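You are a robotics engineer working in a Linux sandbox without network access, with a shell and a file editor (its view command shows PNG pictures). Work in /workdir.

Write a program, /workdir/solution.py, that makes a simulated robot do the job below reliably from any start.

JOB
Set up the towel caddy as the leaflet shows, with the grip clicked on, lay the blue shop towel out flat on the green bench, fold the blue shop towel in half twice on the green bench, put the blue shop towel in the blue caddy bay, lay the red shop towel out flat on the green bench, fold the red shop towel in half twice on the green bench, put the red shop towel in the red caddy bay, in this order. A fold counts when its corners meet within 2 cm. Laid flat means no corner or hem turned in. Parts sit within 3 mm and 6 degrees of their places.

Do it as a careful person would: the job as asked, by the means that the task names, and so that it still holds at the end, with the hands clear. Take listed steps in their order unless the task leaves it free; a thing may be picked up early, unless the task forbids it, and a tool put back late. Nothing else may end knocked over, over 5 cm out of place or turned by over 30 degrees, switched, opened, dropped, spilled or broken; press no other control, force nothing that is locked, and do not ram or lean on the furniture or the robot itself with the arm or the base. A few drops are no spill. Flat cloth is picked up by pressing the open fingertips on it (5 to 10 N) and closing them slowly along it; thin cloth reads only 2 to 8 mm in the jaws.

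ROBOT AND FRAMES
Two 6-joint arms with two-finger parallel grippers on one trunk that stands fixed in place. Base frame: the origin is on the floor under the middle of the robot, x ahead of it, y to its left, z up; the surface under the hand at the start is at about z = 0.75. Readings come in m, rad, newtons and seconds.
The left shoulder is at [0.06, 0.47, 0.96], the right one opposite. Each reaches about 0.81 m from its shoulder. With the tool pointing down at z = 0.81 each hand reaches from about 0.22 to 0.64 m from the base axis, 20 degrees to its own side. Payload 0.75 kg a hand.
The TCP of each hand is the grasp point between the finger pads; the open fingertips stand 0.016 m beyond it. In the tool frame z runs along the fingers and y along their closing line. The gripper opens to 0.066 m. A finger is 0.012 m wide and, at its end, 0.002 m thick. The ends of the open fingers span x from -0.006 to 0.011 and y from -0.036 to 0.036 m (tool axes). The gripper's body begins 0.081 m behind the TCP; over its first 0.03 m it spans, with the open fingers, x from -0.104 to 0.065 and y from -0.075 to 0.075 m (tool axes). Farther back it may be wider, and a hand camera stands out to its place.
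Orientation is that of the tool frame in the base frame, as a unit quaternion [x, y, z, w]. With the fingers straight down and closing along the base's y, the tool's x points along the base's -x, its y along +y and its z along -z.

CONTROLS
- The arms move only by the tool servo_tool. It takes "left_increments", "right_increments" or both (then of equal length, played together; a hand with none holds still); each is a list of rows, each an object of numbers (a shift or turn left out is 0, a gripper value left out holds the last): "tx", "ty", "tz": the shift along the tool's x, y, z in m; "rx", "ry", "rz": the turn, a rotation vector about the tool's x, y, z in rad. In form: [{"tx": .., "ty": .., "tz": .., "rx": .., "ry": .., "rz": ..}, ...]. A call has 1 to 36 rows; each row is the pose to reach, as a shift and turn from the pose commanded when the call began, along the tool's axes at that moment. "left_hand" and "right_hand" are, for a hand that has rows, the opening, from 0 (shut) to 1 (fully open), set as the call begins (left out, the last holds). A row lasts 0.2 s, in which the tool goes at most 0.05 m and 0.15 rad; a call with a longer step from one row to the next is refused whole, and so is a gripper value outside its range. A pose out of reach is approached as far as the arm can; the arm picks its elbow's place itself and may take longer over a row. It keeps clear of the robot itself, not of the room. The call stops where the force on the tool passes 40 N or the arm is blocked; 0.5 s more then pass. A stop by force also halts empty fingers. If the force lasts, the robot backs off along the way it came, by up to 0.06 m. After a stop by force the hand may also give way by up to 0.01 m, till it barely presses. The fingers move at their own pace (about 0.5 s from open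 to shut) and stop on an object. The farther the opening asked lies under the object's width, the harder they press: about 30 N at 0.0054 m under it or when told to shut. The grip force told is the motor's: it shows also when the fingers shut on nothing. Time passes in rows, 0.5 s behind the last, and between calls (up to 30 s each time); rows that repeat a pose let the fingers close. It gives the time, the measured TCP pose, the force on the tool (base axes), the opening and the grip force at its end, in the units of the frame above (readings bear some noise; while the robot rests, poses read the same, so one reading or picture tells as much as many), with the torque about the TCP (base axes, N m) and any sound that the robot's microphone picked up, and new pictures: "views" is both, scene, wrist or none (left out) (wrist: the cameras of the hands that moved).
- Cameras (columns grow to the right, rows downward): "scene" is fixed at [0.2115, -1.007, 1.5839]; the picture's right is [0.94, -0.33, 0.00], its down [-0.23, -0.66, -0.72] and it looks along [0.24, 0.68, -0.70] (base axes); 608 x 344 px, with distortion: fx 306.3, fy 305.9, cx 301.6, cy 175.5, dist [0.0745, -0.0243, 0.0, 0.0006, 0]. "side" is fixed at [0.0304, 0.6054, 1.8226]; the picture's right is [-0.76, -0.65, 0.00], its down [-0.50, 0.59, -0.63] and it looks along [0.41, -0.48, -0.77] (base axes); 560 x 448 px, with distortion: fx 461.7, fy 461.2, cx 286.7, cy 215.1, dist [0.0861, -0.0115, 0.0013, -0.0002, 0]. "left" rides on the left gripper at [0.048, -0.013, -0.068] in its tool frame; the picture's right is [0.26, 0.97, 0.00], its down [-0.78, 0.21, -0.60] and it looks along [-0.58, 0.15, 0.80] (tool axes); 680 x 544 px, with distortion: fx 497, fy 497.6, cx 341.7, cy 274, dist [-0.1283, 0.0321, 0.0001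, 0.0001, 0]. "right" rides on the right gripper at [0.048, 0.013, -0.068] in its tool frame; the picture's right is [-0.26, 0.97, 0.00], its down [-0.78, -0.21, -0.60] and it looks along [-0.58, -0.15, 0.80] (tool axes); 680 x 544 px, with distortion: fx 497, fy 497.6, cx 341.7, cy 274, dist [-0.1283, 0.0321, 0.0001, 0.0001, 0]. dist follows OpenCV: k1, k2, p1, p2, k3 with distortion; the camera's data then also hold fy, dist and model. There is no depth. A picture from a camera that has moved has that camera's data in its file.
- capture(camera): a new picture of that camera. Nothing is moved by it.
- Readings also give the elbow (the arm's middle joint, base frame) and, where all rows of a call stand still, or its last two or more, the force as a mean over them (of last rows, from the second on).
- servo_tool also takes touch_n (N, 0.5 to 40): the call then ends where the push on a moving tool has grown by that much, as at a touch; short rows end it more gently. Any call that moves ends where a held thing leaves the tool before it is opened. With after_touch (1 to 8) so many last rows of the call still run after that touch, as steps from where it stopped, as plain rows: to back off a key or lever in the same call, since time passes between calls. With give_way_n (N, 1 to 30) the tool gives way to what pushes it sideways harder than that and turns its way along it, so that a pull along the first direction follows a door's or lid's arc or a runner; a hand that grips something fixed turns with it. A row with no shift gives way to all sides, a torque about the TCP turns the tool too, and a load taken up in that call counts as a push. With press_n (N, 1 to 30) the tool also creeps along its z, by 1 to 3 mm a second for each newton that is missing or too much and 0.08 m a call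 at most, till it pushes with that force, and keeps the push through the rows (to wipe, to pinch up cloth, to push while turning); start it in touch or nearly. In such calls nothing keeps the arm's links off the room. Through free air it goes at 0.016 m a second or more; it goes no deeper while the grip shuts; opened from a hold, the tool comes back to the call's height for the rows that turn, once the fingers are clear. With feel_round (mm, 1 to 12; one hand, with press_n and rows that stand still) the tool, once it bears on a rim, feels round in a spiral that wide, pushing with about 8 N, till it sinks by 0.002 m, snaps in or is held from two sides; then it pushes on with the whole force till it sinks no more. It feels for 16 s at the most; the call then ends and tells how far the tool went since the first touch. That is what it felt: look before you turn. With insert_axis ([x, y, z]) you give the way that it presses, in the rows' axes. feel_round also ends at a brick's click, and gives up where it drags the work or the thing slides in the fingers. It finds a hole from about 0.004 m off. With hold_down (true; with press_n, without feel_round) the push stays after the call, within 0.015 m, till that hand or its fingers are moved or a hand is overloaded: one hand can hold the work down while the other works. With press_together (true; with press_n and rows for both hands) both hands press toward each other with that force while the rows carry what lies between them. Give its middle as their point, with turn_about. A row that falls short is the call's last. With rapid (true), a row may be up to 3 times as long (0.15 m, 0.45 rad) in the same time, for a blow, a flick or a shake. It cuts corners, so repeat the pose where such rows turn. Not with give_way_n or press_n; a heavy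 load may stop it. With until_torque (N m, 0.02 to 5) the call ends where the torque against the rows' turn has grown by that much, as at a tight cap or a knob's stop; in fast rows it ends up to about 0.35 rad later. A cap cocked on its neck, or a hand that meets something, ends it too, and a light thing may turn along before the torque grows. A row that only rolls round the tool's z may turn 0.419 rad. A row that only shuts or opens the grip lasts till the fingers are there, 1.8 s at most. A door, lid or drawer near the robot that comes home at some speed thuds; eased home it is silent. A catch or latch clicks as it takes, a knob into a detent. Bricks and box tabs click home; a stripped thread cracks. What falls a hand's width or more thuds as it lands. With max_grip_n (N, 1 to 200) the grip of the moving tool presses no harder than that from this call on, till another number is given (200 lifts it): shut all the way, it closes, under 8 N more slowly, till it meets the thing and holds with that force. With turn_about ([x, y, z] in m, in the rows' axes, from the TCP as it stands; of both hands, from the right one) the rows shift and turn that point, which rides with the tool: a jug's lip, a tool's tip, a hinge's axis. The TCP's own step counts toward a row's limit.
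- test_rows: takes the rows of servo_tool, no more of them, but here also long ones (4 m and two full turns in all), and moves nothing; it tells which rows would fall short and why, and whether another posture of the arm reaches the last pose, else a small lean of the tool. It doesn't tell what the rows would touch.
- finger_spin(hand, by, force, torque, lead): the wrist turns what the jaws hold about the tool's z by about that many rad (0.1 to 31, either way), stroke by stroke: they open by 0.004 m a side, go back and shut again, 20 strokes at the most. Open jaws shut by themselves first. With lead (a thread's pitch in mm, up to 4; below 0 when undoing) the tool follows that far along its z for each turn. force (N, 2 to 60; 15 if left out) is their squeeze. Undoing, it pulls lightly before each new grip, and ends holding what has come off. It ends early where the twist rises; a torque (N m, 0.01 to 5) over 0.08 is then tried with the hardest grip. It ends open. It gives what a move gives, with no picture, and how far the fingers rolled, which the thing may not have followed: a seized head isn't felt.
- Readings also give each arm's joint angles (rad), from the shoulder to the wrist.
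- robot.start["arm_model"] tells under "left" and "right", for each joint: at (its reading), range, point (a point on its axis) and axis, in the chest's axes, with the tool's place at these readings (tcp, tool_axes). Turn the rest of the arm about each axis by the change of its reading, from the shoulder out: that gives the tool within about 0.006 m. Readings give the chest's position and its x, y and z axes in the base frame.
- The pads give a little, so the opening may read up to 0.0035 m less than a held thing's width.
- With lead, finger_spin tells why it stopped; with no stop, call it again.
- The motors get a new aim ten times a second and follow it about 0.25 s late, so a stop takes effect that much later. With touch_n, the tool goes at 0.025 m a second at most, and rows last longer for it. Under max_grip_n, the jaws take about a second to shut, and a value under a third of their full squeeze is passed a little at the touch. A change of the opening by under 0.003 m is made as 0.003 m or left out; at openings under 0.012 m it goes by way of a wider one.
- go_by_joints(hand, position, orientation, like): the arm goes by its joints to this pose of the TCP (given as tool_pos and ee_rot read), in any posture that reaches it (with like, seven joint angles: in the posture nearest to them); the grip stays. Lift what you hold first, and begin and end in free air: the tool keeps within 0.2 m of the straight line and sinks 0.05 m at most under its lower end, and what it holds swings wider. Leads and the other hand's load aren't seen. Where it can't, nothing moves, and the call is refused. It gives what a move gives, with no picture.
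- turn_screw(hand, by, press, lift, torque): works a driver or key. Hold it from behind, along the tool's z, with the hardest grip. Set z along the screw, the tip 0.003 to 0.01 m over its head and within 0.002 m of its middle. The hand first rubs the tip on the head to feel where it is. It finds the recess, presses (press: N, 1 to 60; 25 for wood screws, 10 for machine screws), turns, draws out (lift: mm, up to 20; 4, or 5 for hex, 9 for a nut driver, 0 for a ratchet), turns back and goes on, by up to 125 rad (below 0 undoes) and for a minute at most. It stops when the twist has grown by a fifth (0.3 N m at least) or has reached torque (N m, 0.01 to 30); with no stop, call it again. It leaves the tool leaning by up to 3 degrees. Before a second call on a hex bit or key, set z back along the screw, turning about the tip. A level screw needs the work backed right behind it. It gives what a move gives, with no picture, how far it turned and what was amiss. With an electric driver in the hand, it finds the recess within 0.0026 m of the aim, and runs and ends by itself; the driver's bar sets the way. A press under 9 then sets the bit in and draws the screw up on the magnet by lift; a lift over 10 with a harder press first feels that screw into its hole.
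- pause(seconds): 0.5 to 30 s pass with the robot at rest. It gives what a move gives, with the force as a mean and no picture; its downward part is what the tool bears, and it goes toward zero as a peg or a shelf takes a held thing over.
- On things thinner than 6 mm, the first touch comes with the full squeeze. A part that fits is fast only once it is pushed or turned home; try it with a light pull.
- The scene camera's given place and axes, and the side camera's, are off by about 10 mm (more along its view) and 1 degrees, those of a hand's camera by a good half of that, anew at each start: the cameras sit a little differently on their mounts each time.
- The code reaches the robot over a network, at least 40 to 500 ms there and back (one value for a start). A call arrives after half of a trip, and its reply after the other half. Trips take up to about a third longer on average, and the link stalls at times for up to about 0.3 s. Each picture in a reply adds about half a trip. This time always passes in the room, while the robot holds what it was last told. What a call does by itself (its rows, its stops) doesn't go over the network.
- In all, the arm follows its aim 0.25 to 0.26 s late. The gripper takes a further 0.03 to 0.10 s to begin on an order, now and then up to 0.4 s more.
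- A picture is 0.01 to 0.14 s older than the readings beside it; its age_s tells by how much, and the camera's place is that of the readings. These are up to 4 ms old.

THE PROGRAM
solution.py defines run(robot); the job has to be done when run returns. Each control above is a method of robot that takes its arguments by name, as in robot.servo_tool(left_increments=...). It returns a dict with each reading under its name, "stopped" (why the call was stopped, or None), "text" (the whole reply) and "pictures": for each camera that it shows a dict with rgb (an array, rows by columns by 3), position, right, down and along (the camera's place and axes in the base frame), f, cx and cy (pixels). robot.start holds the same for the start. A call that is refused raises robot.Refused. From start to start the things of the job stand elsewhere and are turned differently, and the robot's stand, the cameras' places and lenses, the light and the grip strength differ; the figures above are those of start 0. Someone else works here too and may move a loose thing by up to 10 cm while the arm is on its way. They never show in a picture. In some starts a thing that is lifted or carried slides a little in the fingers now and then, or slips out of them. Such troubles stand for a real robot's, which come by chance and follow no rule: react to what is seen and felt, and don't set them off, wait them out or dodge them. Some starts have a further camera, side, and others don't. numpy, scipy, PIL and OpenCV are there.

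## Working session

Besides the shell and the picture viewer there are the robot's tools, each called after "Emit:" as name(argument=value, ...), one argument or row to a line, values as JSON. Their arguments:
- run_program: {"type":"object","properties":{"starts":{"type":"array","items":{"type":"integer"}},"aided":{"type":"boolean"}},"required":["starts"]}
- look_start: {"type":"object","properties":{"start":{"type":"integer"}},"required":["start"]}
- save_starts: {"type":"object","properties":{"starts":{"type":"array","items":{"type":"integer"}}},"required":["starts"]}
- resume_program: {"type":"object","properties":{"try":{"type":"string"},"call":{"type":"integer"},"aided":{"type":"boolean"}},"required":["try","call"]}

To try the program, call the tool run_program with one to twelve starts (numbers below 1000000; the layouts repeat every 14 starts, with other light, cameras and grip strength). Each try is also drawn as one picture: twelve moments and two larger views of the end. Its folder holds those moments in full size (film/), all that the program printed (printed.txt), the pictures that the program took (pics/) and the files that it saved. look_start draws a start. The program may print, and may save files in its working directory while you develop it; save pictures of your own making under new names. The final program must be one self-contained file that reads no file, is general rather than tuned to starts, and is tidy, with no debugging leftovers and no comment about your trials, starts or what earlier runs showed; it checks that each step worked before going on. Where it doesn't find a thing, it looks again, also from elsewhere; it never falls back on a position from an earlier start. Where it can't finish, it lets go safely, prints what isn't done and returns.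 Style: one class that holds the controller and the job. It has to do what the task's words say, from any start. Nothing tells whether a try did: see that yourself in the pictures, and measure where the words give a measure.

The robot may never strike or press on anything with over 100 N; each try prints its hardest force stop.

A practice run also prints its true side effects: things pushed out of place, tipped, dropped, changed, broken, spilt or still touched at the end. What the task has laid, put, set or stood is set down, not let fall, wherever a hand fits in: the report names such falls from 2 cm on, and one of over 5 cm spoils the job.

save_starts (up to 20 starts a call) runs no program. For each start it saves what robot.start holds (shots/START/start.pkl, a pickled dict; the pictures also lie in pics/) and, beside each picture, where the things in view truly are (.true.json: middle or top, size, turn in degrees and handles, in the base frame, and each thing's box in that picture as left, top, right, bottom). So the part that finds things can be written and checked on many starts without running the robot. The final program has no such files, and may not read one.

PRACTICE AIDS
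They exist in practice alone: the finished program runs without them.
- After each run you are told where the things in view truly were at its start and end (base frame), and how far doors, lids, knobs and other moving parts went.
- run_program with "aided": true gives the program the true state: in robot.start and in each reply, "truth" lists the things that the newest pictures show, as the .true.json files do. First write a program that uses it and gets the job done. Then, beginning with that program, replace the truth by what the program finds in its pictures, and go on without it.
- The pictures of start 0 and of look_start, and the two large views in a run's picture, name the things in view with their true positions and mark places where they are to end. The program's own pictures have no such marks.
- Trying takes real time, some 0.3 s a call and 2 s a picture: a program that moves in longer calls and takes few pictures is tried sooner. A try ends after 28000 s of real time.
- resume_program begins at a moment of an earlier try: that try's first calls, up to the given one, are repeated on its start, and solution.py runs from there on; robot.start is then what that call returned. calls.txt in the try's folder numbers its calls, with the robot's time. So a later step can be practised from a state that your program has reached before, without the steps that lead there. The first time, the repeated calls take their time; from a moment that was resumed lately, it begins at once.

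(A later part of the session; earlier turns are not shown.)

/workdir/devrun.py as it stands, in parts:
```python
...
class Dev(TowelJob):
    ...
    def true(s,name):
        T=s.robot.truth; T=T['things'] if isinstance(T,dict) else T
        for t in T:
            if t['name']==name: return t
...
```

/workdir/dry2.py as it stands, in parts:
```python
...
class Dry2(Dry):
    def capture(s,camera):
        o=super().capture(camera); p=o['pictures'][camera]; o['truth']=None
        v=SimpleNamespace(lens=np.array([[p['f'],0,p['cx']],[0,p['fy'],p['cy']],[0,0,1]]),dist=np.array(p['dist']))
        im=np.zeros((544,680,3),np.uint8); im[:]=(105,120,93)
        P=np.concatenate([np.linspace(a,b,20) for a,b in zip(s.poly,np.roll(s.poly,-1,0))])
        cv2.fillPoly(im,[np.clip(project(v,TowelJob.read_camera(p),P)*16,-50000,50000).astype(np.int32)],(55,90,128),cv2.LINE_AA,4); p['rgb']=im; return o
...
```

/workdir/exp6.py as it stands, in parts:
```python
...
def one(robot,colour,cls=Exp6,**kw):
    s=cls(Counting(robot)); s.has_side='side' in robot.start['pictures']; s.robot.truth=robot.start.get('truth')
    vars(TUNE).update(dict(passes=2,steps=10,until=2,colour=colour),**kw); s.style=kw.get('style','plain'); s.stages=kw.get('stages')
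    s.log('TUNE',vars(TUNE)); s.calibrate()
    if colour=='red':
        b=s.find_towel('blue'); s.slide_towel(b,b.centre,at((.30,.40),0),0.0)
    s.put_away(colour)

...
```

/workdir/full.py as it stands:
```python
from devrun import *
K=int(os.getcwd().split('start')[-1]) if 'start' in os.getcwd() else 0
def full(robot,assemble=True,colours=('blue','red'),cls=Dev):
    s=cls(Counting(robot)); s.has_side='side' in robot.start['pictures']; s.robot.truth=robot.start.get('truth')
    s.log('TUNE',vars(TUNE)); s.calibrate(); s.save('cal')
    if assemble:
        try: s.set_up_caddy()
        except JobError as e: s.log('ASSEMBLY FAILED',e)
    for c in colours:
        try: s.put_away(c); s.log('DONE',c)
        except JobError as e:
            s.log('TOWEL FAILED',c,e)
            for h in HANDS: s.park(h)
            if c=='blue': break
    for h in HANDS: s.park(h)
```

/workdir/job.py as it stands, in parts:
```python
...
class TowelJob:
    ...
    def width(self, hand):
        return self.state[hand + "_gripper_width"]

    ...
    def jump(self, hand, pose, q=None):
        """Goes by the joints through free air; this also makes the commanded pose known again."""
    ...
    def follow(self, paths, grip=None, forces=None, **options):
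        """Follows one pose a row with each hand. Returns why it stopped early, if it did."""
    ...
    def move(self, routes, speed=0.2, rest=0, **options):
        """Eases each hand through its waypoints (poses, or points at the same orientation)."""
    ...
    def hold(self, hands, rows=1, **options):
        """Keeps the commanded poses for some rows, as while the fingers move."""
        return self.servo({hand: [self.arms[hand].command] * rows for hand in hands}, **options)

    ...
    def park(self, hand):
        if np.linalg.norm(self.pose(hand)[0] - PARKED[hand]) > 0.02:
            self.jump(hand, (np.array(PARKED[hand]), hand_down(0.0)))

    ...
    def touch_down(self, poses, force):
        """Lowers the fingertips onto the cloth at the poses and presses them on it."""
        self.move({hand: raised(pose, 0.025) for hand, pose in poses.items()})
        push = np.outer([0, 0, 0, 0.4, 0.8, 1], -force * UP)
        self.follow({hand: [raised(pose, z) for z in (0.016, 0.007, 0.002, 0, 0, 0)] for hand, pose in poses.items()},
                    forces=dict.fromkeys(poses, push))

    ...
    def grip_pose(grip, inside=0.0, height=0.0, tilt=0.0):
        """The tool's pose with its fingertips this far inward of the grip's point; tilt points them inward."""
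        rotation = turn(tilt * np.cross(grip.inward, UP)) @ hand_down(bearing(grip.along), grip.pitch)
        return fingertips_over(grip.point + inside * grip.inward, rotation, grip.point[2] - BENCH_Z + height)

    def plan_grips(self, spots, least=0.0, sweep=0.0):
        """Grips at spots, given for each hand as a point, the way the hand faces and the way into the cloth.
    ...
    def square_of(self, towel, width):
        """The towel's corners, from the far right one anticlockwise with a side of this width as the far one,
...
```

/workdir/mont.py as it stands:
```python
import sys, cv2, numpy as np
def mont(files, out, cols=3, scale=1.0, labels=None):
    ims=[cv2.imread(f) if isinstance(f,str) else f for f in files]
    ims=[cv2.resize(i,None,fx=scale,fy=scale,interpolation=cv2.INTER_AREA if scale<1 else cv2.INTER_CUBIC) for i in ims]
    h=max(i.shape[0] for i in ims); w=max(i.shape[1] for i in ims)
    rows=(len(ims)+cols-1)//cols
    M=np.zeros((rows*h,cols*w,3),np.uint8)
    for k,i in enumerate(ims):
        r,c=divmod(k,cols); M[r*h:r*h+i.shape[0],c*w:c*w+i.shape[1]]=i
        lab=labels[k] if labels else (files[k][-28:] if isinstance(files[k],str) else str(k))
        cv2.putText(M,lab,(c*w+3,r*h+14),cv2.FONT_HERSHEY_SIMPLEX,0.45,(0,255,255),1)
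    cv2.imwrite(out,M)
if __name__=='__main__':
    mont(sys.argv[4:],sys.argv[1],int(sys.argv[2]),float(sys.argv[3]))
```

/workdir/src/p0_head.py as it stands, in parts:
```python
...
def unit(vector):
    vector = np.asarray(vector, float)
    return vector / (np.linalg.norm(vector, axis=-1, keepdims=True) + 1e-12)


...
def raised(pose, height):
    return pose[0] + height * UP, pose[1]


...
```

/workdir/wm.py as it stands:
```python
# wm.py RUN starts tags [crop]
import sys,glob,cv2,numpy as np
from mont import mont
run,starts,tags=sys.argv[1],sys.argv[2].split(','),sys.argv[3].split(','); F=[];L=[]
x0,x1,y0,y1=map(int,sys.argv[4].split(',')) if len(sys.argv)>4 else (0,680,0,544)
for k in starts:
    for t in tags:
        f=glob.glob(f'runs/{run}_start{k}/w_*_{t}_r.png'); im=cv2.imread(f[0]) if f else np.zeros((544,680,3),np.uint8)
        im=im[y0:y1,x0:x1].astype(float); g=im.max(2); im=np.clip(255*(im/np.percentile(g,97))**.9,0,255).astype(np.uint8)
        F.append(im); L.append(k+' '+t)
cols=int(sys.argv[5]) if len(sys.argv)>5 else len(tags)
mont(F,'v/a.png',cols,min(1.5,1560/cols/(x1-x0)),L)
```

Emit:
run_program(
  starts=[185,186,187,188,189,190,191,192,193,194,195,196],
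  aided=true,
)

```text
start 185: the program ran to its end; ended at 737 s after 460 calls; force stops 1, the hardest at 40 N; side effects: none; picture: runs/075_start185/film.png
truly, at the start (base frame, m): towel caddy middle [0.408, -0.375, 0.772], turned -91.0 degrees; caddy divider middle [0.598, -0.376, 0.792], turned -91.0 degrees; blue name clip middle [0.27, -0.373, 0.776], turned -91.0 degrees; red name clip middle [0.366, -0.374, 0.776], turned -91.0 degrees; divider grip middle [0.458, -0.375, 0.769], turned -91.0 degrees; blue shop towel middle [0.297, 0.231, 0.768], its own corners [[0.32, 0.31, 0.751], [0.263, 0.245, 0.751], [0.245, 0.111, 0.751], [0.38, 0.222, 0.751]], 24% lying open; green bench top [0.52, -0.05, 0.75], turned -90.0 degrees; blue caddy bay top [0.308, -0.374, 0.756], turned -91.0 degrees; red shop towel middle [0.499, 0.257, 0.767], its own corners [[0.396, 0.22, 0.752], [0.456, 0.223, 0.751], [0.594, 0.3, 0.751], [0.478, 0.359, 0.751]], 28% lying open; red caddy bay top [0.502, -0.376, 0.756], turned -91.0 degrees; towel caddy leaflet middle [0.735, -0.35, 0.883], turned -91.0 degrees
truly, at the end (base frame, m): towel caddy middle [0.406, -0.376, 0.772], turned -91.0 degrees; caddy divider middle [0.406, -0.376, 0.792], turned -91.0 degrees; blue name clip middle [0.202, -0.375, 0.785], turned -91.0 degrees; red name clip middle [0.609, -0.377, 0.785], turned -91.0 degrees; divider grip middle [0.406, -0.376, 0.829], turned -91.0 degrees; blue shop towel middle [0.308, -0.37, 0.763], its own corners [[0.273, -0.291, 0.757], [0.252, -0.284, 0.757], [0.241, -0.301, 0.757], [0.258, -0.314, 0.757]], 27% lying open; green bench top [0.52, -0.05, 0.75], turned -90.0 degrees; blue caddy bay top [0.306, -0.375, 0.756], turned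 -91.0 degrees; red shop towel middle [0.499, 0.257, 0.767], its own corners [[0.396, 0.22, 0.752], [0.456, 0.223, 0.751], [0.594, 0.3, 0.751], [0.478, 0.359, 0.751]], 28% lying open; red caddy bay top [0.5, -0.377, 0.756], turned -91.0 degrees; mug middle [0.39, -0.77, 0.972], turned -120.0 degrees; mug middle [0.57, -0.75, 0.972], turned -160.0 degrees

start 186: the program ran to its end; ended at 762 s after 466 calls; force stops 0; side effects: none; picture: runs/075_start186/film.png
truly, at the start (base frame, m): towel caddy middle [0.429, -0.403, 0.772], turned -94.0 degrees; caddy divider middle [0.618, -0.418, 0.792], turned -94.0 degrees; blue name clip middle [0.291, -0.393, 0.776], turned -94.0 degrees; red name clip middle [0.387, -0.4, 0.776], turned -94.0 degrees; divider grip middle [0.479, -0.407, 0.769], turned -94.0 degrees; blue shop towel middle [0.296, 0.231, 0.768], its own corners [[0.32, 0.31, 0.751], [0.263, 0.245, 0.751], [0.245, 0.111, 0.751], [0.38, 0.222, 0.751]], 24% lying open; green bench top [0.52, -0.05, 0.75], turned -90.0 degrees; blue caddy bay top [0.329, -0.396, 0.756], turned -94.0 degrees; red shop towel middle [0.499, 0.257, 0.767], its own corners [[0.396, 0.221, 0.752], [0.456, 0.223, 0.751], [0.594, 0.3, 0.751], [0.478, 0.359, 0.751]], 28% lying open; red caddy bay top [0.523, -0.41, 0.756], turned -94.0 degrees
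truly, at the end (base frame, m): towel caddy middle [0.427, -0.403, 0.772], turned -94.0 degrees; caddy divider middle [0.427, -0.404, 0.792], turned -94.0 degrees; blue name clip middle [0.224, -0.388, 0.785], turned -94.0 degrees; red name clip middle [0.629, -0.418, 0.785], turned -94.0 degrees; divider grip middle [0.427, -0.404, 0.829], turned -94.0 degrees; blue shop towel middle [0.314, -0.387, 0.762], its own corners [[0.232, -0.34, 0.757], [0.232, -0.35, 0.758], [0.231, -0.348, 0.765], [0.243, -0.328, 0.759]], 26% lying open; green bench top [0.52, -0.05, 0.75], turned -90.0 degrees; blue caddy bay top [0.327, -0.396, 0.756], turned -94.0 degrees; red shop towel middle [0.499, 0.257, 0.767], its own corners [[0.396, 0.221, 0.752], [0.456, 0.223, 0.751], [0.594, 0.3, 0.751], [0.478, 0.359, 0.751]], 28% lying open; red caddy bay top [0.521, -0.41, 0.756], turned -94.0 degrees; mug middle [0.39, -0.77, 0.972], turned -120.0 degrees; mug middle [0.57, -0.75, 0.972], turned -160.0 degrees

start 187: the program ran to its end; ended at 771 s after 458 calls; force stops 1, the hardest at 40 N; side effects: none; picture: runs/075_start187/film.png
truly, at the start (base frame, m): towel caddy middle [0.402, -0.376, 0.772], turned -94.0 degrees; caddy divider middle [0.591, -0.388, 0.792], turned -94.0 degrees; blue name clip middle [0.264, -0.368, 0.776], turned -94.0 degrees; red name clip middle [0.36, -0.374, 0.776], turned -94.0 degrees; divider grip middle [0.452, -0.38, 0.769], turned -94.0 degrees; blue shop towel middle [0.297, 0.231, 0.768], its own corners [[0.32, 0.31, 0.751], [0.263, 0.245, 0.751], [0.245, 0.111, 0.751], [0.38, 0.222, 0.751]], 24% lying open; green bench top [0.52, -0.05, 0.75], turned -90.0 degrees; blue caddy bay top [0.302, -0.37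, 0.756], turned -94.0 degrees; red shop towel middle [0.499, 0.257, 0.767], its own corners [[0.396, 0.22, 0.752], [0.456, 0.223, 0.751], [0.594, 0.3, 0.751], [0.478, 0.359, 0.751]], 28% lying open; red caddy bay top [0.495, -0.382, 0.756], turned -94.0 degrees
truly, at the end (base frame, m): towel caddy middle [0.4, -0.376, 0.772], turned -94.0 degrees; caddy divider middle [0.4, -0.376, 0.792], turned -94.0 degrees; blue name clip middle [0.197, -0.363, 0.785], turned -94.0 degrees; red name clip middle [0.602, -0.391, 0.785], turned -94.0 degrees; divider grip middle [0.4, -0.376, 0.829], turned -94.0 degrees; blue shop towel middle [0.296, -0.361, 0.762], its own corners [[0.226, -0.302, 0.762], [0.243, -0.286, 0.757], [0.228, -0.299, 0.769], [0.226, -0.304, 0.76]], 26% lying open; green bench top [0.52, -0.05, 0.75], turned -90.0 degrees; blue caddy bay top [0.3, -0.37, 0.756], turned -94.0 degrees; red shop towel middle [0.499, 0.257, 0.767], its own corners [[0.396, 0.22, 0.752], [0.456, 0.223, 0.751], [0.594, 0.3, 0.751], [0.478, 0.359, 0.751]], 28% lying open; red caddy bay top [0.493, -0.383, 0.756], turned -94.0 degrees; mug middle [0.39, -0.77, 0.972], turned -120.0 degrees; mug middle [0.57, -0.75, 0.972], turned -160.0 degrees

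start 188: the program ran to its end; ended at 850 s after 510 calls; force stops 1, the hardest at 40 N; side effects: none; picture: runs/075_start188/film.png
truly, at the start (base frame, m): towel caddy middle [0.406, -0.399, 0.772], turned -89.0 degrees; caddy divider middle [0.596, -0.397, 0.792], turned -89.0 degrees; blue name clip middle [0.268, -0.401, 0.776], turned -89.0 degrees; red name clip middle [0.364, -0.4, 0.776], turned -89.0 degrees; divider grip middle [0.456, -0.399, 0.769], turned -89.0 degrees; blue shop towel middle [0.296, 0.231, 0.768], its own corners [[0.32, 0.31, 0.751], [0.263, 0.245, 0.751], [0.245, 0.111, 0.751], [0.38, 0.222, 0.751]], 24% lying open; green bench top [0.52, -0.05, 0.75], turned -90.0 degrees; blue caddy bay top [0.306, -0.4, 0.756], turned -89.0 degrees; red shop towel middle [0.499, 0.257, 0.767], its own corners [[0.396, 0.221, 0.752], [0.456, 0.223, 0.751], [0.594, 0.3, 0.751], [0.478, 0.359, 0.751]], 28% lying open; red caddy bay top [0.5, -0.398, 0.756], turned -89.0 degrees; towel caddy leaflet middle [0.739, -0.415, 0.883], turned -91.0 degrees; mug middle [0.39, -0.77, 0.972], turned -120.0 degrees
truly, at the end (base frame, m): towel caddy middle [0.405, -0.399, 0.772], turned -89.0 degrees; caddy divider middle [0.406, -0.4, 0.792], turned -89.0 degrees; blue name clip middle [0.203, -0.401, 0.785], turned -89.0 degrees; red name clip middle [0.609, -0.398, 0.785], turned -89.0 degrees; divider grip middle [0.406, -0.4, 0.829], turned -89.0 degrees; blue shop towel middle [0.304, -0.403, 0.762], its own corners [[0.243, -0.333, 0.764], [0.259, -0.348, 0.761], [0.234, -0.345, 0.771], [0.251, -0.327, 0.761]], 25% lying open; green bench top [0.52, -0.05, 0.75], turned -90.0 degrees; blue caddy bay top [0.305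, -0.4, 0.756], turned -89.0 degrees; red shop towel middle [0.499, 0.257, 0.767], its own corners [[0.396, 0.221, 0.752], [0.456, 0.223, 0.751], [0.594, 0.3, 0.751], [0.478, 0.359, 0.751]], 28% lying open; red caddy bay top [0.499, -0.399, 0.756], turned -89.0 degrees; mug middle [0.39, -0.77, 0.972], turned -120.0 degrees; mug middle [0.57, -0.75, 0.972], turned -160.0 degrees

start 189: the program ran to its end; ended at 641 s after 412 calls; force stops 0; side effects: none; picture: runs/075_start189/film.png
truly, at the start (base frame, m): towel caddy middle [0.423, -0.407, 0.772], turned -100.0 degrees; caddy divider middle [0.61, -0.44, 0.792], turned -100.0 degrees; blue name clip middle [0.287, -0.384, 0.776], turned -100.0 degrees; red name clip middle [0.381, -0.4, 0.776], turned -100.0 degrees; divider grip middle [0.472, -0.416, 0.769], turned -100.0 degrees; blue shop towel middle [0.296, 0.231, 0.768], its own corners [[0.32, 0.31, 0.751], [0.263, 0.245, 0.751], [0.245, 0.111, 0.751], [0.38, 0.222, 0.751]], 24% lying open; green bench top [0.52, -0.05, 0.75], turned -90.0 degrees; blue caddy bay top [0.324, -0.391, 0.756], turned -100.0 degrees; red shop towel middle [0.499, 0.257, 0.767], its own corners [[0.396, 0.221, 0.752], [0.456, 0.223, 0.751], [0.594, 0.3, 0.751], [0.478, 0.359, 0.751]], 28% lying open; red caddy bay top [0.515, -0.423, 0.756], turned -100.0 degrees
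truly, at the end (base frame, m): towel caddy middle [0.422, -0.408, 0.772], turned -100.0 degrees; caddy divider middle [0.422, -0.409, 0.792], turned -100.0 degrees; blue name clip middle [0.222, -0.373, 0.785], turned -100.0 degrees; red name clip middle [0.623, -0.442, 0.785], turned -100.0 degrees; divider grip middle [0.422, -0.409, 0.829], turned -100.0 degrees; blue shop towel middle [0.483, -0.005, 0.756], its own corners [[0.398, -0.039, 0.751], [0.403, -0.059, 0.751], [0.434, -0.095, 0.757], [0.414, -0.049, 0.751]], 29% lying open; green bench top [0.52, -0.05, 0.75], turned -90.0 degrees; blue caddy bay top [0.324, -0.391, 0.756], turned -100.0 degrees; red shop towel middle [0.499, 0.257, 0.767], its own corners [[0.396, 0.221, 0.752], [0.456, 0.223, 0.751], [0.594, 0.3, 0.751], [0.478, 0.359, 0.751]], 28% lying open; red caddy bay top [0.515, -0.424, 0.756], turned -100.0 degrees; mug middle [0.39, -0.77, 0.972], turned -120.0 degrees; mug middle [0.57, -0.75, 0.972], turned -160.0 degrees

start 190: the program ran to its end; ended at 669 s after 457 calls; force stops 1, the hardest at 40 N; side effects: none; picture: runs/075_start190/film.png
truly, at the start (base frame, m): towel caddy middle [0.422, -0.39, 0.772], turned -95.0 degrees; caddy divider middle [0.611, -0.407, 0.792], turned -95.0 degrees; blue name clip middle [0.285, -0.377, 0.776], turned -95.0 degrees; red name clip middle [0.38, -0.386, 0.776], turned -95.0 degrees; divider grip middle [0.472, -0.394, 0.769], turned -95.0 degrees; blue shop towel middle [0.297, 0.231, 0.768], its own corners [[0.32, 0.31, 0.751], [0.263, 0.245, 0.751], [0.245, 0.111, 0.751], [0.38, 0.222, 0.751]], 24% lying open; green bench top [0.52, -0.05, 0.75], turned -90.0 degrees; blue caddy bay top [0.322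, -0.381, 0.756], turned -95.0 degrees; red shop towel middle [0.499, 0.257, 0.767], its own corners [[0.396, 0.22, 0.752], [0.456, 0.223, 0.751], [0.594, 0.3, 0.751], [0.478, 0.359, 0.751]], 28% lying open; red caddy bay top [0.516, -0.398, 0.756], turned -95.0 degrees; towel caddy leaflet middle [0.759, -0.38, 0.883], turned -90.0 degrees; mug middle [0.39, -0.77, 0.972], turned -120.0 degrees; mug middle [0.57, -0.75, 0.972], turned -160.0 degrees
truly, at the end (base frame, m): towel caddy middle [0.42, -0.39, 0.772], turned -95.0 degrees; caddy divider middle [0.42, -0.389, 0.792], turned -95.0 degrees; blue name clip middle [0.217, -0.37, 0.785], turned -96.0 degrees; red name clip middle [0.622, -0.408, 0.785], turned -95.0 degrees; divider grip middle [0.42, -0.389, 0.829], turned -95.0 degrees; blue shop towel middle [0.32, -0.367, 0.761], its own corners [[0.261, -0.291, 0.761], [0.253, -0.308, 0.76], [0.256, -0.303, 0.768], [0.259, -0.299, 0.758]], 26% lying open; green bench top [0.52, -0.05, 0.75], turned -90.0 degrees; blue caddy bay top [0.32, -0.38, 0.756], turned -95.0 degrees; red shop towel middle [0.499, 0.257, 0.767], its own corners [[0.396, 0.22, 0.752], [0.456, 0.223, 0.751], [0.594, 0.3, 0.751], [0.478, 0.359, 0.751]], 28% lying open; red caddy bay top [0.513, -0.398, 0.756], turned -95.0 degrees; mug middle [0.39, -0.77, 0.972], turned -120.0 degrees; mug middle [0.57, -0.75, 0.972], turned -160.0 degrees

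start 191: the program ran to its end; ended at 831 s after 433 calls; force stops 0; side effects: none; picture: runs/075_start191/film.png
truly, at the start (base frame, m): towel caddy middle [0.417, -0.402, 0.772], turned -100.0 degrees; caddy divider middle [0.604, -0.435, 0.792], turned -100.0 degrees; blue name clip middle [0.281, -0.378, 0.776], turned -100.0 degrees; red name clip middle [0.375, -0.395, 0.776], turned -100.0 degrees; divider grip middle [0.466, -0.411, 0.769], turned -100.0 degrees; blue shop towel middle [0.297, 0.231, 0.768], its own corners [[0.32, 0.31, 0.751], [0.263, 0.245, 0.751], [0.245, 0.111, 0.751], [0.38, 0.222, 0.751]], 24% lying open; green bench top [0.52, -0.05, 0.75], turned -90.0 degrees; blue caddy bay top [0.318, -0.385, 0.756], turned -100.0 degrees; red shop towel middle [0.499, 0.257, 0.767], its own corners [[0.396, 0.22, 0.752], [0.456, 0.223, 0.751], [0.594, 0.3, 0.751], [0.478, 0.359, 0.751]], 28% lying open; red caddy bay top [0.509, -0.418, 0.756], turned -100.0 degrees; towel caddy leaflet middle [0.756, -0.386, 0.883], turned -90.0 degrees
truly, at the end (base frame, m): towel caddy middle [0.417, -0.402, 0.772], turned -100.0 degrees; caddy divider middle [0.417, -0.403, 0.792], turned -100.0 degrees; blue name clip middle [0.217, -0.366, 0.785], turned -100.0 degrees; red name clip middle [0.617, -0.438, 0.785], turned -100.0 degrees; divider grip middle [0.417, -0.403, 0.829], turned -100.0 degrees; blue shop towel middle [0.317, -0.373, 0.761], its own corners [[0.269, -0.292, 0.76], [0.25, -0.309, 0.757], [0.254, -0.306, 0.759], [0.266, -0.3, 0.758]], 27% lying open; green bench top [0.52, -0.05, 0.75], turned -90.0 degrees; blue caddy bay top [0.318, -0.385, 0.756], turned -100.0 degrees; red shop towel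 middle [0.499, 0.257, 0.767], its own corners [[0.396, 0.22, 0.752], [0.456, 0.223, 0.751], [0.594, 0.3, 0.751], [0.478, 0.359, 0.751]], 28% lying open; red caddy bay top [0.509, -0.419, 0.756], turned -100.0 degrees; mug middle [0.39, -0.77, 0.972], turned -120.0 degrees; mug middle [0.57, -0.75, 0.972], turned -160.0 degrees

start 192: the program ran to its end; ended at 994 s after 615 calls; force stops 1, the hardest at 40 N; side effects: none; picture: runs/075_start192/film.png
truly, at the start (base frame, m): towel caddy middle [0.414, -0.405, 0.772], turned -104.0 degrees; caddy divider middle [0.599, -0.45, 0.792], turned -104.0 degrees; blue name clip middle [0.28, -0.373, 0.776], turned -104.0 degrees; red name clip middle [0.374, -0.396, 0.776], turned -104.0 degrees; divider grip middle [0.463, -0.417, 0.769], turned -104.0 degrees; blue shop towel middle [0.297, 0.231, 0.768], its own corners [[0.32, 0.31, 0.751], [0.263, 0.245, 0.751], [0.245, 0.111, 0.751], [0.38, 0.222, 0.751]], 24% lying open; green bench top [0.52, -0.05, 0.75], turned -90.0 degrees; blue caddy bay top [0.317, -0.382, 0.756], turned -104.0 degrees; red shop towel middle [0.499, 0.257, 0.767], its own corners [[0.396, 0.22, 0.752], [0.456, 0.223, 0.751], [0.594, 0.3, 0.751], [0.478, 0.359, 0.751]], 28% lying open; red caddy bay top [0.506, -0.427, 0.756], turned -104.0 degrees
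truly, at the end (base frame, m): towel caddy middle [0.416, -0.407, 0.772], turned -104.0 degrees; caddy divider middle [0.417, -0.407, 0.792], turned -104.0 degrees; blue name clip middle [0.219, -0.361, 0.785], turned -104.0 degrees; red name clip middle [0.614, -0.454, 0.785], turned -104.0 degrees; divider grip middle [0.417, -0.407, 0.829], turned -104.0 degrees; blue shop towel middle [0.318, -0.385, 0.762], its own corners [[0.261, -0.316, 0.765], [0.257, -0.326, 0.757], [0.268, -0.302, 0.76], [0.271, -0.301, 0.768]], 25% lying open; green bench top [0.52, -0.05, 0.75], turned -90.0 degrees; blue caddy bay top [0.319, -0.384, 0.756], turned -104.0 degrees; red shop towel middle [0.499, 0.257, 0.767], its own corners [[0.396, 0.22, 0.752], [0.456, 0.223, 0.751], [0.594, 0.3, 0.751], [0.478, 0.359, 0.751]], 28% lying open; red caddy bay top [0.507, -0.429, 0.756], turned -104.0 degrees; mug middle [0.39, -0.77, 0.972], turned -120.0 degrees; mug middle [0.57, -0.75, 0.972], turned -160.0 degrees

start 193: the program ran to its end; ended at 790 s after 462 calls; force stops 1, the hardest at 40 N; side effects: none; picture: runs/075_start193/film.png
truly, at the start (base frame, m): towel caddy middle [0.396, -0.402, 0.772], turned -87.0 degrees; caddy divider middle [0.586, -0.393, 0.792], turned -87.0 degrees; blue name clip middle [0.258, -0.408, 0.776], turned -87.0 degrees; red name clip middle [0.354, -0.404, 0.776], turned -87.0 degrees; divider grip middle [0.446, -0.399, 0.769], turned -87.0 degrees; blue shop towel middle [0.296, 0.231, 0.768], its own corners [[0.32, 0.31, 0.751], [0.263, 0.245, 0.751], [0.245, 0.111, 0.751], [0.38, 0.222, 0.751]], 24% lying open; green bench top [0.52, -0.05, 0.75], turned -90.0 degrees; blue caddy bay top [0.296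, -0.406, 0.756], turned -87.0 degrees; red shop towel middle [0.499, 0.257, 0.767], its own corners [[0.396, 0.221, 0.752], [0.456, 0.223, 0.751], [0.594, 0.3, 0.751], [0.478, 0.359, 0.751]], 28% lying open; red caddy bay top [0.49, -0.398, 0.756], turned -87.0 degrees; towel caddy leaflet middle [0.745, -0.369, 0.883], turned -87.0 degrees
truly, at the end (base frame, m): towel caddy middle [0.389, -0.403, 0.772], turned -88.0 degrees; caddy divider middle [0.39, -0.403, 0.792], turned -88.0 degrees; blue name clip middle [0.187, -0.411, 0.785], turned -88.0 degrees; red name clip middle [0.593, -0.396, 0.785], turned -88.0 degrees; divider grip middle [0.39, -0.403, 0.829], turned -88.0 degrees; blue shop towel middle [0.292, -0.4, 0.762], its own corners [[0.239, -0.316, 0.761], [0.224, -0.337, 0.757], [0.211, -0.357, 0.763], [0.233, -0.335, 0.758]], 28% lying open; green bench top [0.52, -0.05, 0.75], turned -90.0 degrees; blue caddy bay top [0.289, -0.407, 0.756], turned -88.0 degrees; red shop towel middle [0.499, 0.257, 0.767], its own corners [[0.396, 0.221, 0.752], [0.456, 0.223, 0.751], [0.594, 0.3, 0.751], [0.478, 0.359, 0.751]], 28% lying open; red caddy bay top [0.483, -0.399, 0.756], turned -88.0 degrees; mug middle [0.39, -0.77, 0.972], turned -120.0 degrees; mug middle [0.57, -0.75, 0.972], turned -160.0 degrees

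start 194: the program ran to its end; ended at 703 s after 461 calls; force stops 2, the hardest at 40 N; side effects: none; picture: runs/075_start194/film.png
truly, at the start (base frame, m): towel caddy middle [0.406, -0.404, 0.772], turned -95.0 degrees; caddy divider middle [0.595, -0.419, 0.792], turned -95.0 degrees; blue name clip middle [0.268, -0.393, 0.776], turned -95.0 degrees; red name clip middle [0.364, -0.401, 0.776], turned -95.0 degrees; divider grip middle [0.456, -0.408, 0.769], turned -95.0 degrees; blue shop towel middle [0.296, 0.231, 0.768], its own corners [[0.32, 0.31, 0.751], [0.263, 0.245, 0.751], [0.245, 0.111, 0.751], [0.38, 0.222, 0.751]], 24% lying open; green bench top [0.52, -0.05, 0.75], turned -90.0 degrees; blue caddy bay top [0.306, -0.396, 0.756], turned -95.0 degrees; red shop towel middle [0.499, 0.257, 0.767], its own corners [[0.396, 0.221, 0.752], [0.456, 0.223, 0.751], [0.594, 0.3, 0.751], [0.478, 0.359, 0.751]], 28% lying open; red caddy bay top [0.5, -0.411, 0.756], turned -95.0 degrees; towel caddy leaflet middle [0.754, -0.357, 0.883], turned -91.0 degrees; mug middle [0.39, -0.77, 0.972], turned -120.0 degrees; mug middle [0.57, -0.75, 0.972], turned -160.0 degrees
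truly, at the end (base frame, m): towel caddy middle [0.405, -0.403, 0.772], turned -95.0 degrees; caddy divider middle [0.405, -0.404, 0.792], turned -95.0 degrees; blue name clip middle [0.202, -0.386, 0.785], turned -95.0 degrees; red name clip middle [0.608, -0.42, 0.785], turned -95.0 degrees; divider grip middle [0.405, -0.404, 0.829], turned -95.0 degrees; blue shop towel middle [0.297, -0.395, 0.761], its own corners [[0.229, -0.329, 0.76], [0.232, -0.331, 0.761], [0.231, -0.336, 0.768], [0.226, -0.337, 0.759]], 25% lying open; green bench top [0.52, -0.05, 0.75], turned -90.0 degrees; blue caddy bay top [0.305, -0.395, 0.756], turned -95.0 degrees; red shop towel middle [0.499, 0.257, 0.767], its own corners [[0.396, 0.221, 0.752], [0.456, 0.223, 0.751], [0.594, 0.3, 0.751], [0.478, 0.359, 0.751]], 28% lying open; red caddy bay top [0.498, -0.411, 0.756], turned -95.0 degrees; mug middle [0.39, -0.77, 0.972], turned -120.0 degrees; mug middle [0.57, -0.75, 0.972], turned -160.0 degrees

start 195: the program ran to its end; ended at 684 s after 466 calls; force stops 0; side effects: none; picture: runs/075_start195/film.png
truly, at the start (base frame, m): towel caddy middle [0.405, -0.38, 0.772], turned -97.0 degrees; caddy divider middle [0.594, -0.403, 0.792], turned -97.0 degrees; blue name clip middle [0.268, -0.363, 0.776], turned -97.0 degrees; red name clip middle [0.363, -0.374, 0.776], turned -97.0 degrees; divider grip middle [0.455, -0.386, 0.769], turned -97.0 degrees; blue shop towel middle [0.297, 0.231, 0.768], its own corners [[0.32, 0.31, 0.751], [0.263, 0.245, 0.751], [0.245, 0.111, 0.751], [0.38, 0.222, 0.751]], 24% lying open; green bench top [0.52, -0.05, 0.75], turned -90.0 degrees; blue caddy bay top [0.306, -0.367, 0.756], turned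 -97.0 degrees; red shop towel middle [0.499, 0.257, 0.767], its own corners [[0.396, 0.22, 0.752], [0.456, 0.223, 0.751], [0.594, 0.3, 0.751], [0.478, 0.359, 0.751]], 28% lying open; red caddy bay top [0.498, -0.391, 0.756], turned -97.0 degrees; towel caddy leaflet middle [0.746, -0.374, 0.883], turned -91.0 degrees
truly, at the end (base frame, m): towel caddy middle [0.4, -0.38, 0.772], turned -97.0 degrees; caddy divider middle [0.401, -0.38, 0.792], turned -97.0 degrees; blue name clip middle [0.199, -0.355, 0.785], turned -97.0 degrees; red name clip middle [0.601, -0.406, 0.785], turned -97.0 degrees; divider grip middle [0.401, -0.38, 0.829], turned -97.0 degrees; blue shop towel middle [0.299, -0.362, 0.763], its own corners [[0.24, -0.287, 0.757], [0.244, -0.294, 0.759], [0.24, -0.293, 0.762], [0.267, -0.292, 0.757]], 24% lying open; green bench top [0.52, -0.05, 0.75], turned -90.0 degrees; blue caddy bay top [0.301, -0.367, 0.756], turned -97.0 degrees; red shop towel middle [0.499, 0.257, 0.767], its own corners [[0.396, 0.22, 0.752], [0.456, 0.223, 0.751], [0.594, 0.3, 0.751], [0.478, 0.359, 0.751]], 28% lying open; red caddy bay top [0.494, -0.392, 0.756], turned -97.0 degrees; mug middle [0.39, -0.77, 0.972], turned -120.0 degrees; mug middle [0.57, -0.75, 0.972], turned -160.0 degrees

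start 196: the program ran to its end; ended at 801 s after 456 calls; force stops 1, the hardest at 40 N; side effects: none; picture: runs/075_start196/film.png
truly, at the start (base frame, m): towel caddy middle [0.417, -0.388, 0.772], turned -86.0 degrees; caddy divider middle [0.607, -0.374, 0.792], turned -86.0 degrees; blue name clip middle [0.28, -0.398, 0.776], turned -86.0 degrees; red name clip middle [0.375, -0.391, 0.776], turned -86.0 degrees; divider grip middle [0.467, -0.384, 0.769], turned -86.0 degrees; blue shop towel middle [0.297, 0.231, 0.768], its own corners [[0.32, 0.31, 0.751], [0.263, 0.245, 0.751], [0.245, 0.111, 0.751], [0.38, 0.222, 0.751]], 24% lying open; green bench top [0.52, -0.05, 0.75], turned -90.0 degrees; blue caddy bay top [0.318, -0.395, 0.756], turned -86.0 degrees; red shop towel middle [0.499, 0.257, 0.767], its own corners [[0.396, 0.22, 0.752], [0.456, 0.223, 0.751], [0.594, 0.3, 0.751], [0.478, 0.359, 0.751]], 28% lying open; red caddy bay top [0.511, -0.381, 0.756], turned -86.0 degrees; towel caddy leaflet middle [0.759, -0.38, 0.883], turned -90.0 degrees
truly, at the end (base frame, m): towel caddy middle [0.415, -0.388, 0.772], turned -86.0 degrees; caddy divider middle [0.416, -0.388, 0.792], turned -86.0 degrees; blue name clip middle [0.213, -0.402, 0.785], turned -86.0 degrees; red name clip middle [0.618, -0.375, 0.785], turned -86.0 degrees; divider grip middle [0.416, -0.388, 0.829], turned -86.0 degrees; blue shop towel middle [0.31, -0.393, 0.762], its own corners [[0.235, -0.342, 0.759], [0.233, -0.343, 0.76], [0.234, -0.347, 0.766], [0.238, -0.329, 0.759]], 24% lying open; green bench top [0.52, -0.05, 0.75], turned -90.0 degrees; blue caddy bay top [0.316, -0.396, 0.756], turned -86.0 degrees; red shop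 towel middle [0.499, 0.257, 0.767], its own corners [[0.396, 0.22, 0.752], [0.456, 0.223, 0.751], [0.594, 0.3, 0.751], [0.478, 0.359, 0.751]], 28% lying open; red caddy bay top [0.509, -0.382, 0.756], turned -86.0 degrees; mug middle [0.39, -0.77, 0.972], turned -120.0 degrees; mug middle [0.57, -0.75, 0.972], turned -160.0 degrees
```

```bash
cd /workdir; python3 an9.py 075 | cut -c1-200; python3 an8.py 075 | cut -c1-200; python3 wm.py 075 185,187,189,191,193,195 bseed,bdown,bpinched 180,580,170,450 6
```

```text
185 bluenips5,seed[0.035,0.016],aside0.0 st N001122 f1 15 3 plumb [48,32,29,45] F2 [27,33,21][-13,10,19]z[1,1,1,1] =34 BAY [23,30,13][-15,6,17]z[7,7,7,7] =34
186   ! [465 760s] TOWEL FAILED blue the blue towel is not folded and stowed
186 bluenips4,seed[0.033,0.0],aside0.022 st N001122 f1 4 5 plumb [50,46,46,46] F2 [7,-1,15][-1,-4,-9]z[1,2,4,7] =18 BAY [-12,-22,-20][11,11,12]z[9,7,8,15] =25
187 bluenips5,seed[0.035,0.016],aside0.022 st N001122 f1 7 7 plumb [44,43,32,48] F2 [4,15,2][0,-12,1]z[4,6,1,13] =22 BAY [2,18,5][0,-17,-2]z[10,12,7,19] =25
188 bluenips4,seed[0.033,0.0],aside0.0 st N001122 f1 6 6 plumb [33,19,43,39] F2 [15,-11,9][-7,-22,2]z[3,4,4,7] =31 BAY [-6,-21,-18][8,-8,17]z[11,14,11,21] =27
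189   ! [411 638s] TOWEL FAILED blue the blue towel is not folded and stowed
189 bluenips5,seed[0.035,0.016],aside0.0 st N0011 f1 9 6 plumb [33,17,28,62] F2 [16,11,-20][-10,10,46]z[1,1,1,7] =67
190 bluenips4,seed[0.033,0.0],aside0.022 st N001122 f1 8 8 plumb [32,15,33,34] F2 [19,-1,7][-13,2,1]z[1,2,2,11] =25 BAY [8,-9,-4][-2,6,3]z[8,11,10,18] =19
191 bluenips5,seed[0.035,0.016],aside0.022 st N001122 f1 5 3 plumb [29,16,30,29] F2 [23,7,13][-9,12,9]z[1,3,1,2] =26 BAY [8,-9,-6][-3,16,12]z[8,10,7,9] =26
192 bluenips4,seed[0.033,0.0],aside0.0 st N000N0011122 f1 13 10 plumb [71,28,26,42] F2 [63,65,51][11,11,18]z[2,4,9,8] =66 BAY [24,25,10][-11,-14,-4]z[7,10,18,15] =31
193 bluenips5,seed[0.035,0.016],aside0.0 st N001122 f1 7 13 plumb [28,12,30,48] F2 [20,3,-16][-8,8,18]z[1,3,1,7] =45 BAY [19,-2,-22][-6,9,22]z[8,11,7,13] =50
194 bluenips4,seed[0.033,0.0],aside0.022 st N001122 f1 13 7 plumb [43,25,26,30] F2 [17,21,18][-5,-10,-6]z[4,1,1,9] =23 BAY [8,6,1][-3,-6,-5]z[9,10,11,18] =11
195 bluenips5,seed[0.035,0.016],aside0.022 st N001122 f1 13 5 plumb [67,51,64,81] F2 [18,15,9][-3,-4,5]z[4,1,3,10] =18 BAY [5,-2,-1][27,23,27]z[7,7,9,12] =27
196 bluenips4,seed[0.033,0.0],aside0.0 st N001122 f1 4 5 plumb [31,28,29,40] F2 [10,11,8][-3,0,1]z[1,1,2,9] =11 BAY [-13,-14,-18][3,5,4]z[9,9,10,16] =20
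185 b 0 fold [27,33,21] staged [27,32,20] scoop [28,32,20] on rim [15,24,21]z[17,19] in bay [24,30,12]z[7,8] end [23,30,13] [157,135,128,149] w ['0.0034']  0.0034]]
186 b 2 fold [7,-1,15] staged [8,1,14] scoop [9,4,8] on rim [-2,-8,-4]z[28,48] in bay [-12,-23,-20]z[10,14] end [-12,-22,-20] [148,140,130,136] w ['0.0037']  0.0037]]
187 b 2 fold [4,15,2] staged [4,15,3] scoop [5,16,5] on rim [5,6,18]z[18,31] in bay [2,17,3]z[10,19] end [2,18,5] [139,138,138,142] w ['0.0031']  0.0031]]
188 b 0 fold [15,-11,9] staged [17,-6,8] scoop [16,-5,9] on rim [0,-8,1]z[10,40] in bay [-6,-21,-19]z[12,27] end [-6,-21,-18] [138,134,125,148] w ['0.0052']  0.0049]]
190 b 2 fold [19,-1,7] staged [20,0,8] scoop [22,4,10] on rim [8,-1,12]z[7,24] in bay [8,-10,-5]z[8,18] end [8,-9,-4] [133,139,140,143] w ['0.0034']  0.0036]]
191 b 2 fold [23,7,13] staged [22,8,13] scoop [22,8,11] on rim [11,1,7]z[6,22] in bay [8,-9,-6]z[8,10] end [8,-9,-6] [144,132,138,154] w ['0.0059']  0.007]]
192 b 0 fold [63,65,51] staged [64,65,52] scoop [63,63,50] on rim [11,19,12]z[33,37] in bay [25,25,10]z[7,16] end [24,25,10] [148,133,134,142] w ['0.0049']  0.0053]]
193 b 0 fold [20,3,-16] staged [19,2,-17] scoop [20,3,-16] on rim [21,-1,3]z[6,38] in bay [19,-2,-22]z[8,17] end [19,-2,-22] [158,141,132,146] w ['0.0065']  0.0072]]
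194 b 2 fold [17,21,18] staged [17,20,17] scoop [16,18,9] on rim [5,4,8]z[29,49] in bay [8,7,-3]z[10,19] end [8,6,1] [143,127,140,135] w ['0.007']  0.0078]]
195 b 2 fold [18,15,9] staged [16,14,10] scoop [16,10,7] on rim [4,0,2]z[15,37] in bay [1,-7,-6]z[7,16] end [5,-2,-1] [131,135,139,138] w ['0.0038']  0.004]]
196 b 0 fold [10,11,8] staged [11,11,8] scoop [10,10,6] on rim [-2,-1,3]z[7,39] in bay [-13,-14,-21]z[10,18] end [-13,-14,-18] [143,138,132,126] w ['0.0042']  0.0075]]
```

View /workdir/v/a.png

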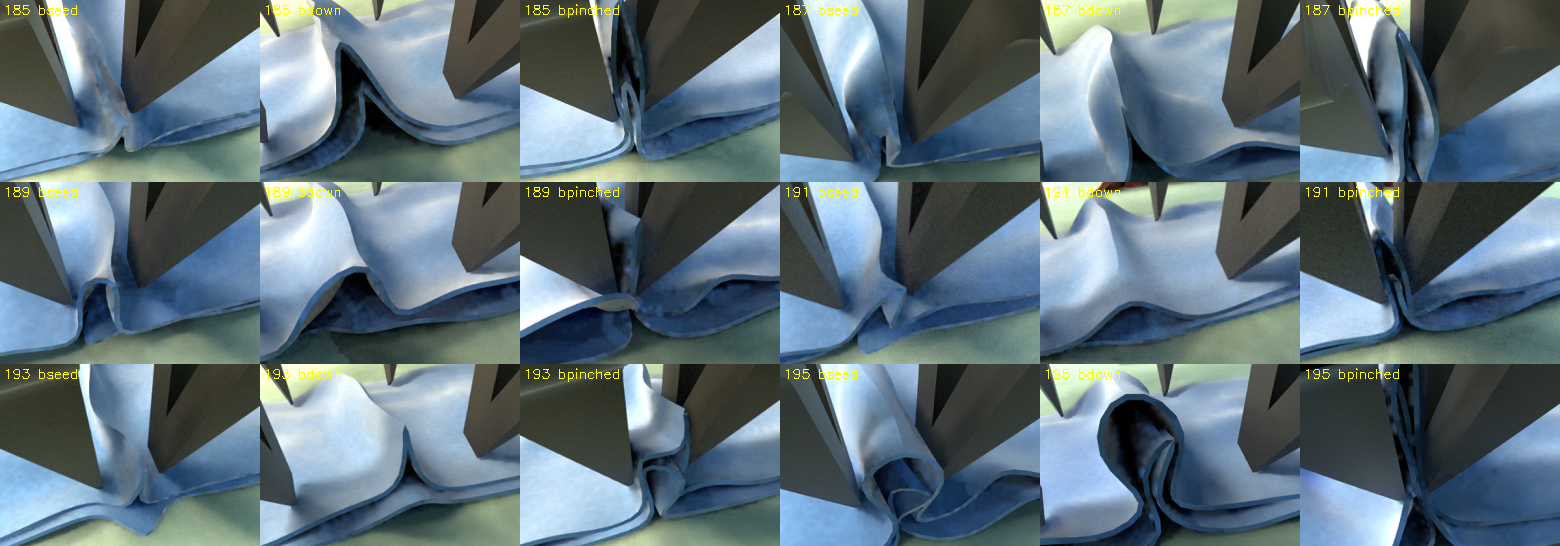

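```bash
cd /workdir; cat > exp10.py <<'E'
from exp6 import *
REC=[dict(n='F25',F=25),dict(n='F25pin',F=25,pin=True),dict(n='fast15',F=15,sq=200),dict(n='F25flat',F=25,pitch=0.0),dict(n='F25in9',F=25,inset=.009),dict(n='F4',F=4)]
class Done(Exception): pass
class Exp10(Dev):
    def truth(s,tag): pass
    def corners(s):
        s.robot.capture(camera='side' if s.has_side else 'scene'); return np.array(s.true(s.colour+' shop towel')['own_corners'])
    def trial(s,node,n,F,pin=False,sq=30,pitch=.55,inset=.020,w=.038):
        A=s.corners(); o=np.argsort(-A[:,0]); far,near=at(A[o[:2]].mean(0),0),at(A[o[2:]].mean(0),0); ahead=unit(far-near); left=np.cross(UP,ahead)
        p=far-(10-node)*SIDE/20*ahead if node>0 else near+(10+node)*SIDE/20*ahead
        G={'right':SimpleNamespace(point=p+inset*left,along=left,inward=ahead,pitch=pitch)}
        if pin:
            G=s.plan_grips({'left':(p+.116*left,-left,ahead),'right':(p+inset*left,left,ahead)},.35)
            if not G: s.log('no grips',node); return
        else: s.park('left')
        P={h:s.grip_pose(g,tilt=LEVEL) for h,g in G.items()}
        for h in P: s.jump(h,raised(P[h],.06))
        s.move({h:raised(P[h],.04) for h in P},grip={h:(w/JAW if h=='right' else 0.0) for h in P})
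        if pin: s.touch_down({'left':P['left']},8)
        s.touch_down({'right':P['right']},F); f=s.state['right_contact_force']
        st=s.hold(['right'],2,grip={'right':.019/JAW},max_grip_n=sq)
        s.log('TRIAL',n,node,'force',f,'w',s.width('right'),st,'off',(A[o[:2]][np.argsort(A[o[:2],2])]@ahead*1000).round(),(A[o[2:]][np.argsort(A[o[2:],2])]@ahead*1000).round())
        im=s.robot.capture(camera='right')['pictures']['right']['rgb']; cv2.imwrite(f'w_blue_{n}_r.png',np.ascontiguousarray(im[::-1,::-1,::-1]))
        s.follow({'right':[P['right']]*2},forces={'right':-6*UP},grip={'right':(w+.003)/JAW})
        s.move({h:raised(P[h],.06) for h in P},.15)
    def fold(s,towel,folds):
        if folds==1 and abs(s.square_of(towel,SIDE/2)[1])<.3:
            for k,node in enumerate((2,-1,5,-4,8,-7)):
                try: s.trial(node,**REC[(k+K)%6])
                except (JobError,s.robot.Refused) as e: s.log('TROUBLE',node,e)
            raise Done
        return super().fold(towel,folds)
E
cat > solution.py <<'E'
import sys; sys.path.insert(0,'/workdir')
from exp10 import *
@guarded
def run(robot):
    try: one(robot,'blue',cls=Exp10)
    except Done: pass
E
grep -n "def park" -A14 src/*.py | head -30
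```

```text
src/p4_calib.py:3:    def park(self, hand):
src/p4_calib.py-4-        if np.linalg.norm(self.pose(hand)[0] - PARKED[hand]) > 0.02:
src/p4_calib.py-5-            self.jump(hand, (np.array(PARKED[hand]), hand_down(0.0)))
src/p4_calib.py-6-
src/p4_calib.py-7-    @staticmethod
src/p4_calib.py-8-    def search_caddy(view):
src/p4_calib.py-9-        """The rough pose that best matches the caddy's colours, anywhere on the bench."""
src/p4_calib.py-10-        step, points = 0.006, grid((0.0, -0.9), (1.0, 0.7), 0.006, 0.02)
src/p4_calib.py-11-        pixels = pixels_of(view, points)
src/p4_calib.py-12-        maps = {kind: sample(view.masks[kind], pixels) for kind in ("wood", "green", "red", "blue")}
src/p4_calib.py-13-        maps["tray"] = maps["wood"] - maps["green"]
src/p4_calib.py-14-        x, y = np.mgrid[-44:45, -44:45] * step
src/p4_calib.py-15-        best = (-np.inf,)
src/p4_calib.py-16-        for yaw in np.arange(-3.1, 3.2, 0.07):
src/p4_calib.py-17-            u, v = x * np.cos(yaw) + y * np.sin(yaw), y * np.cos(yaw) - x * np.sin(yaw)
```

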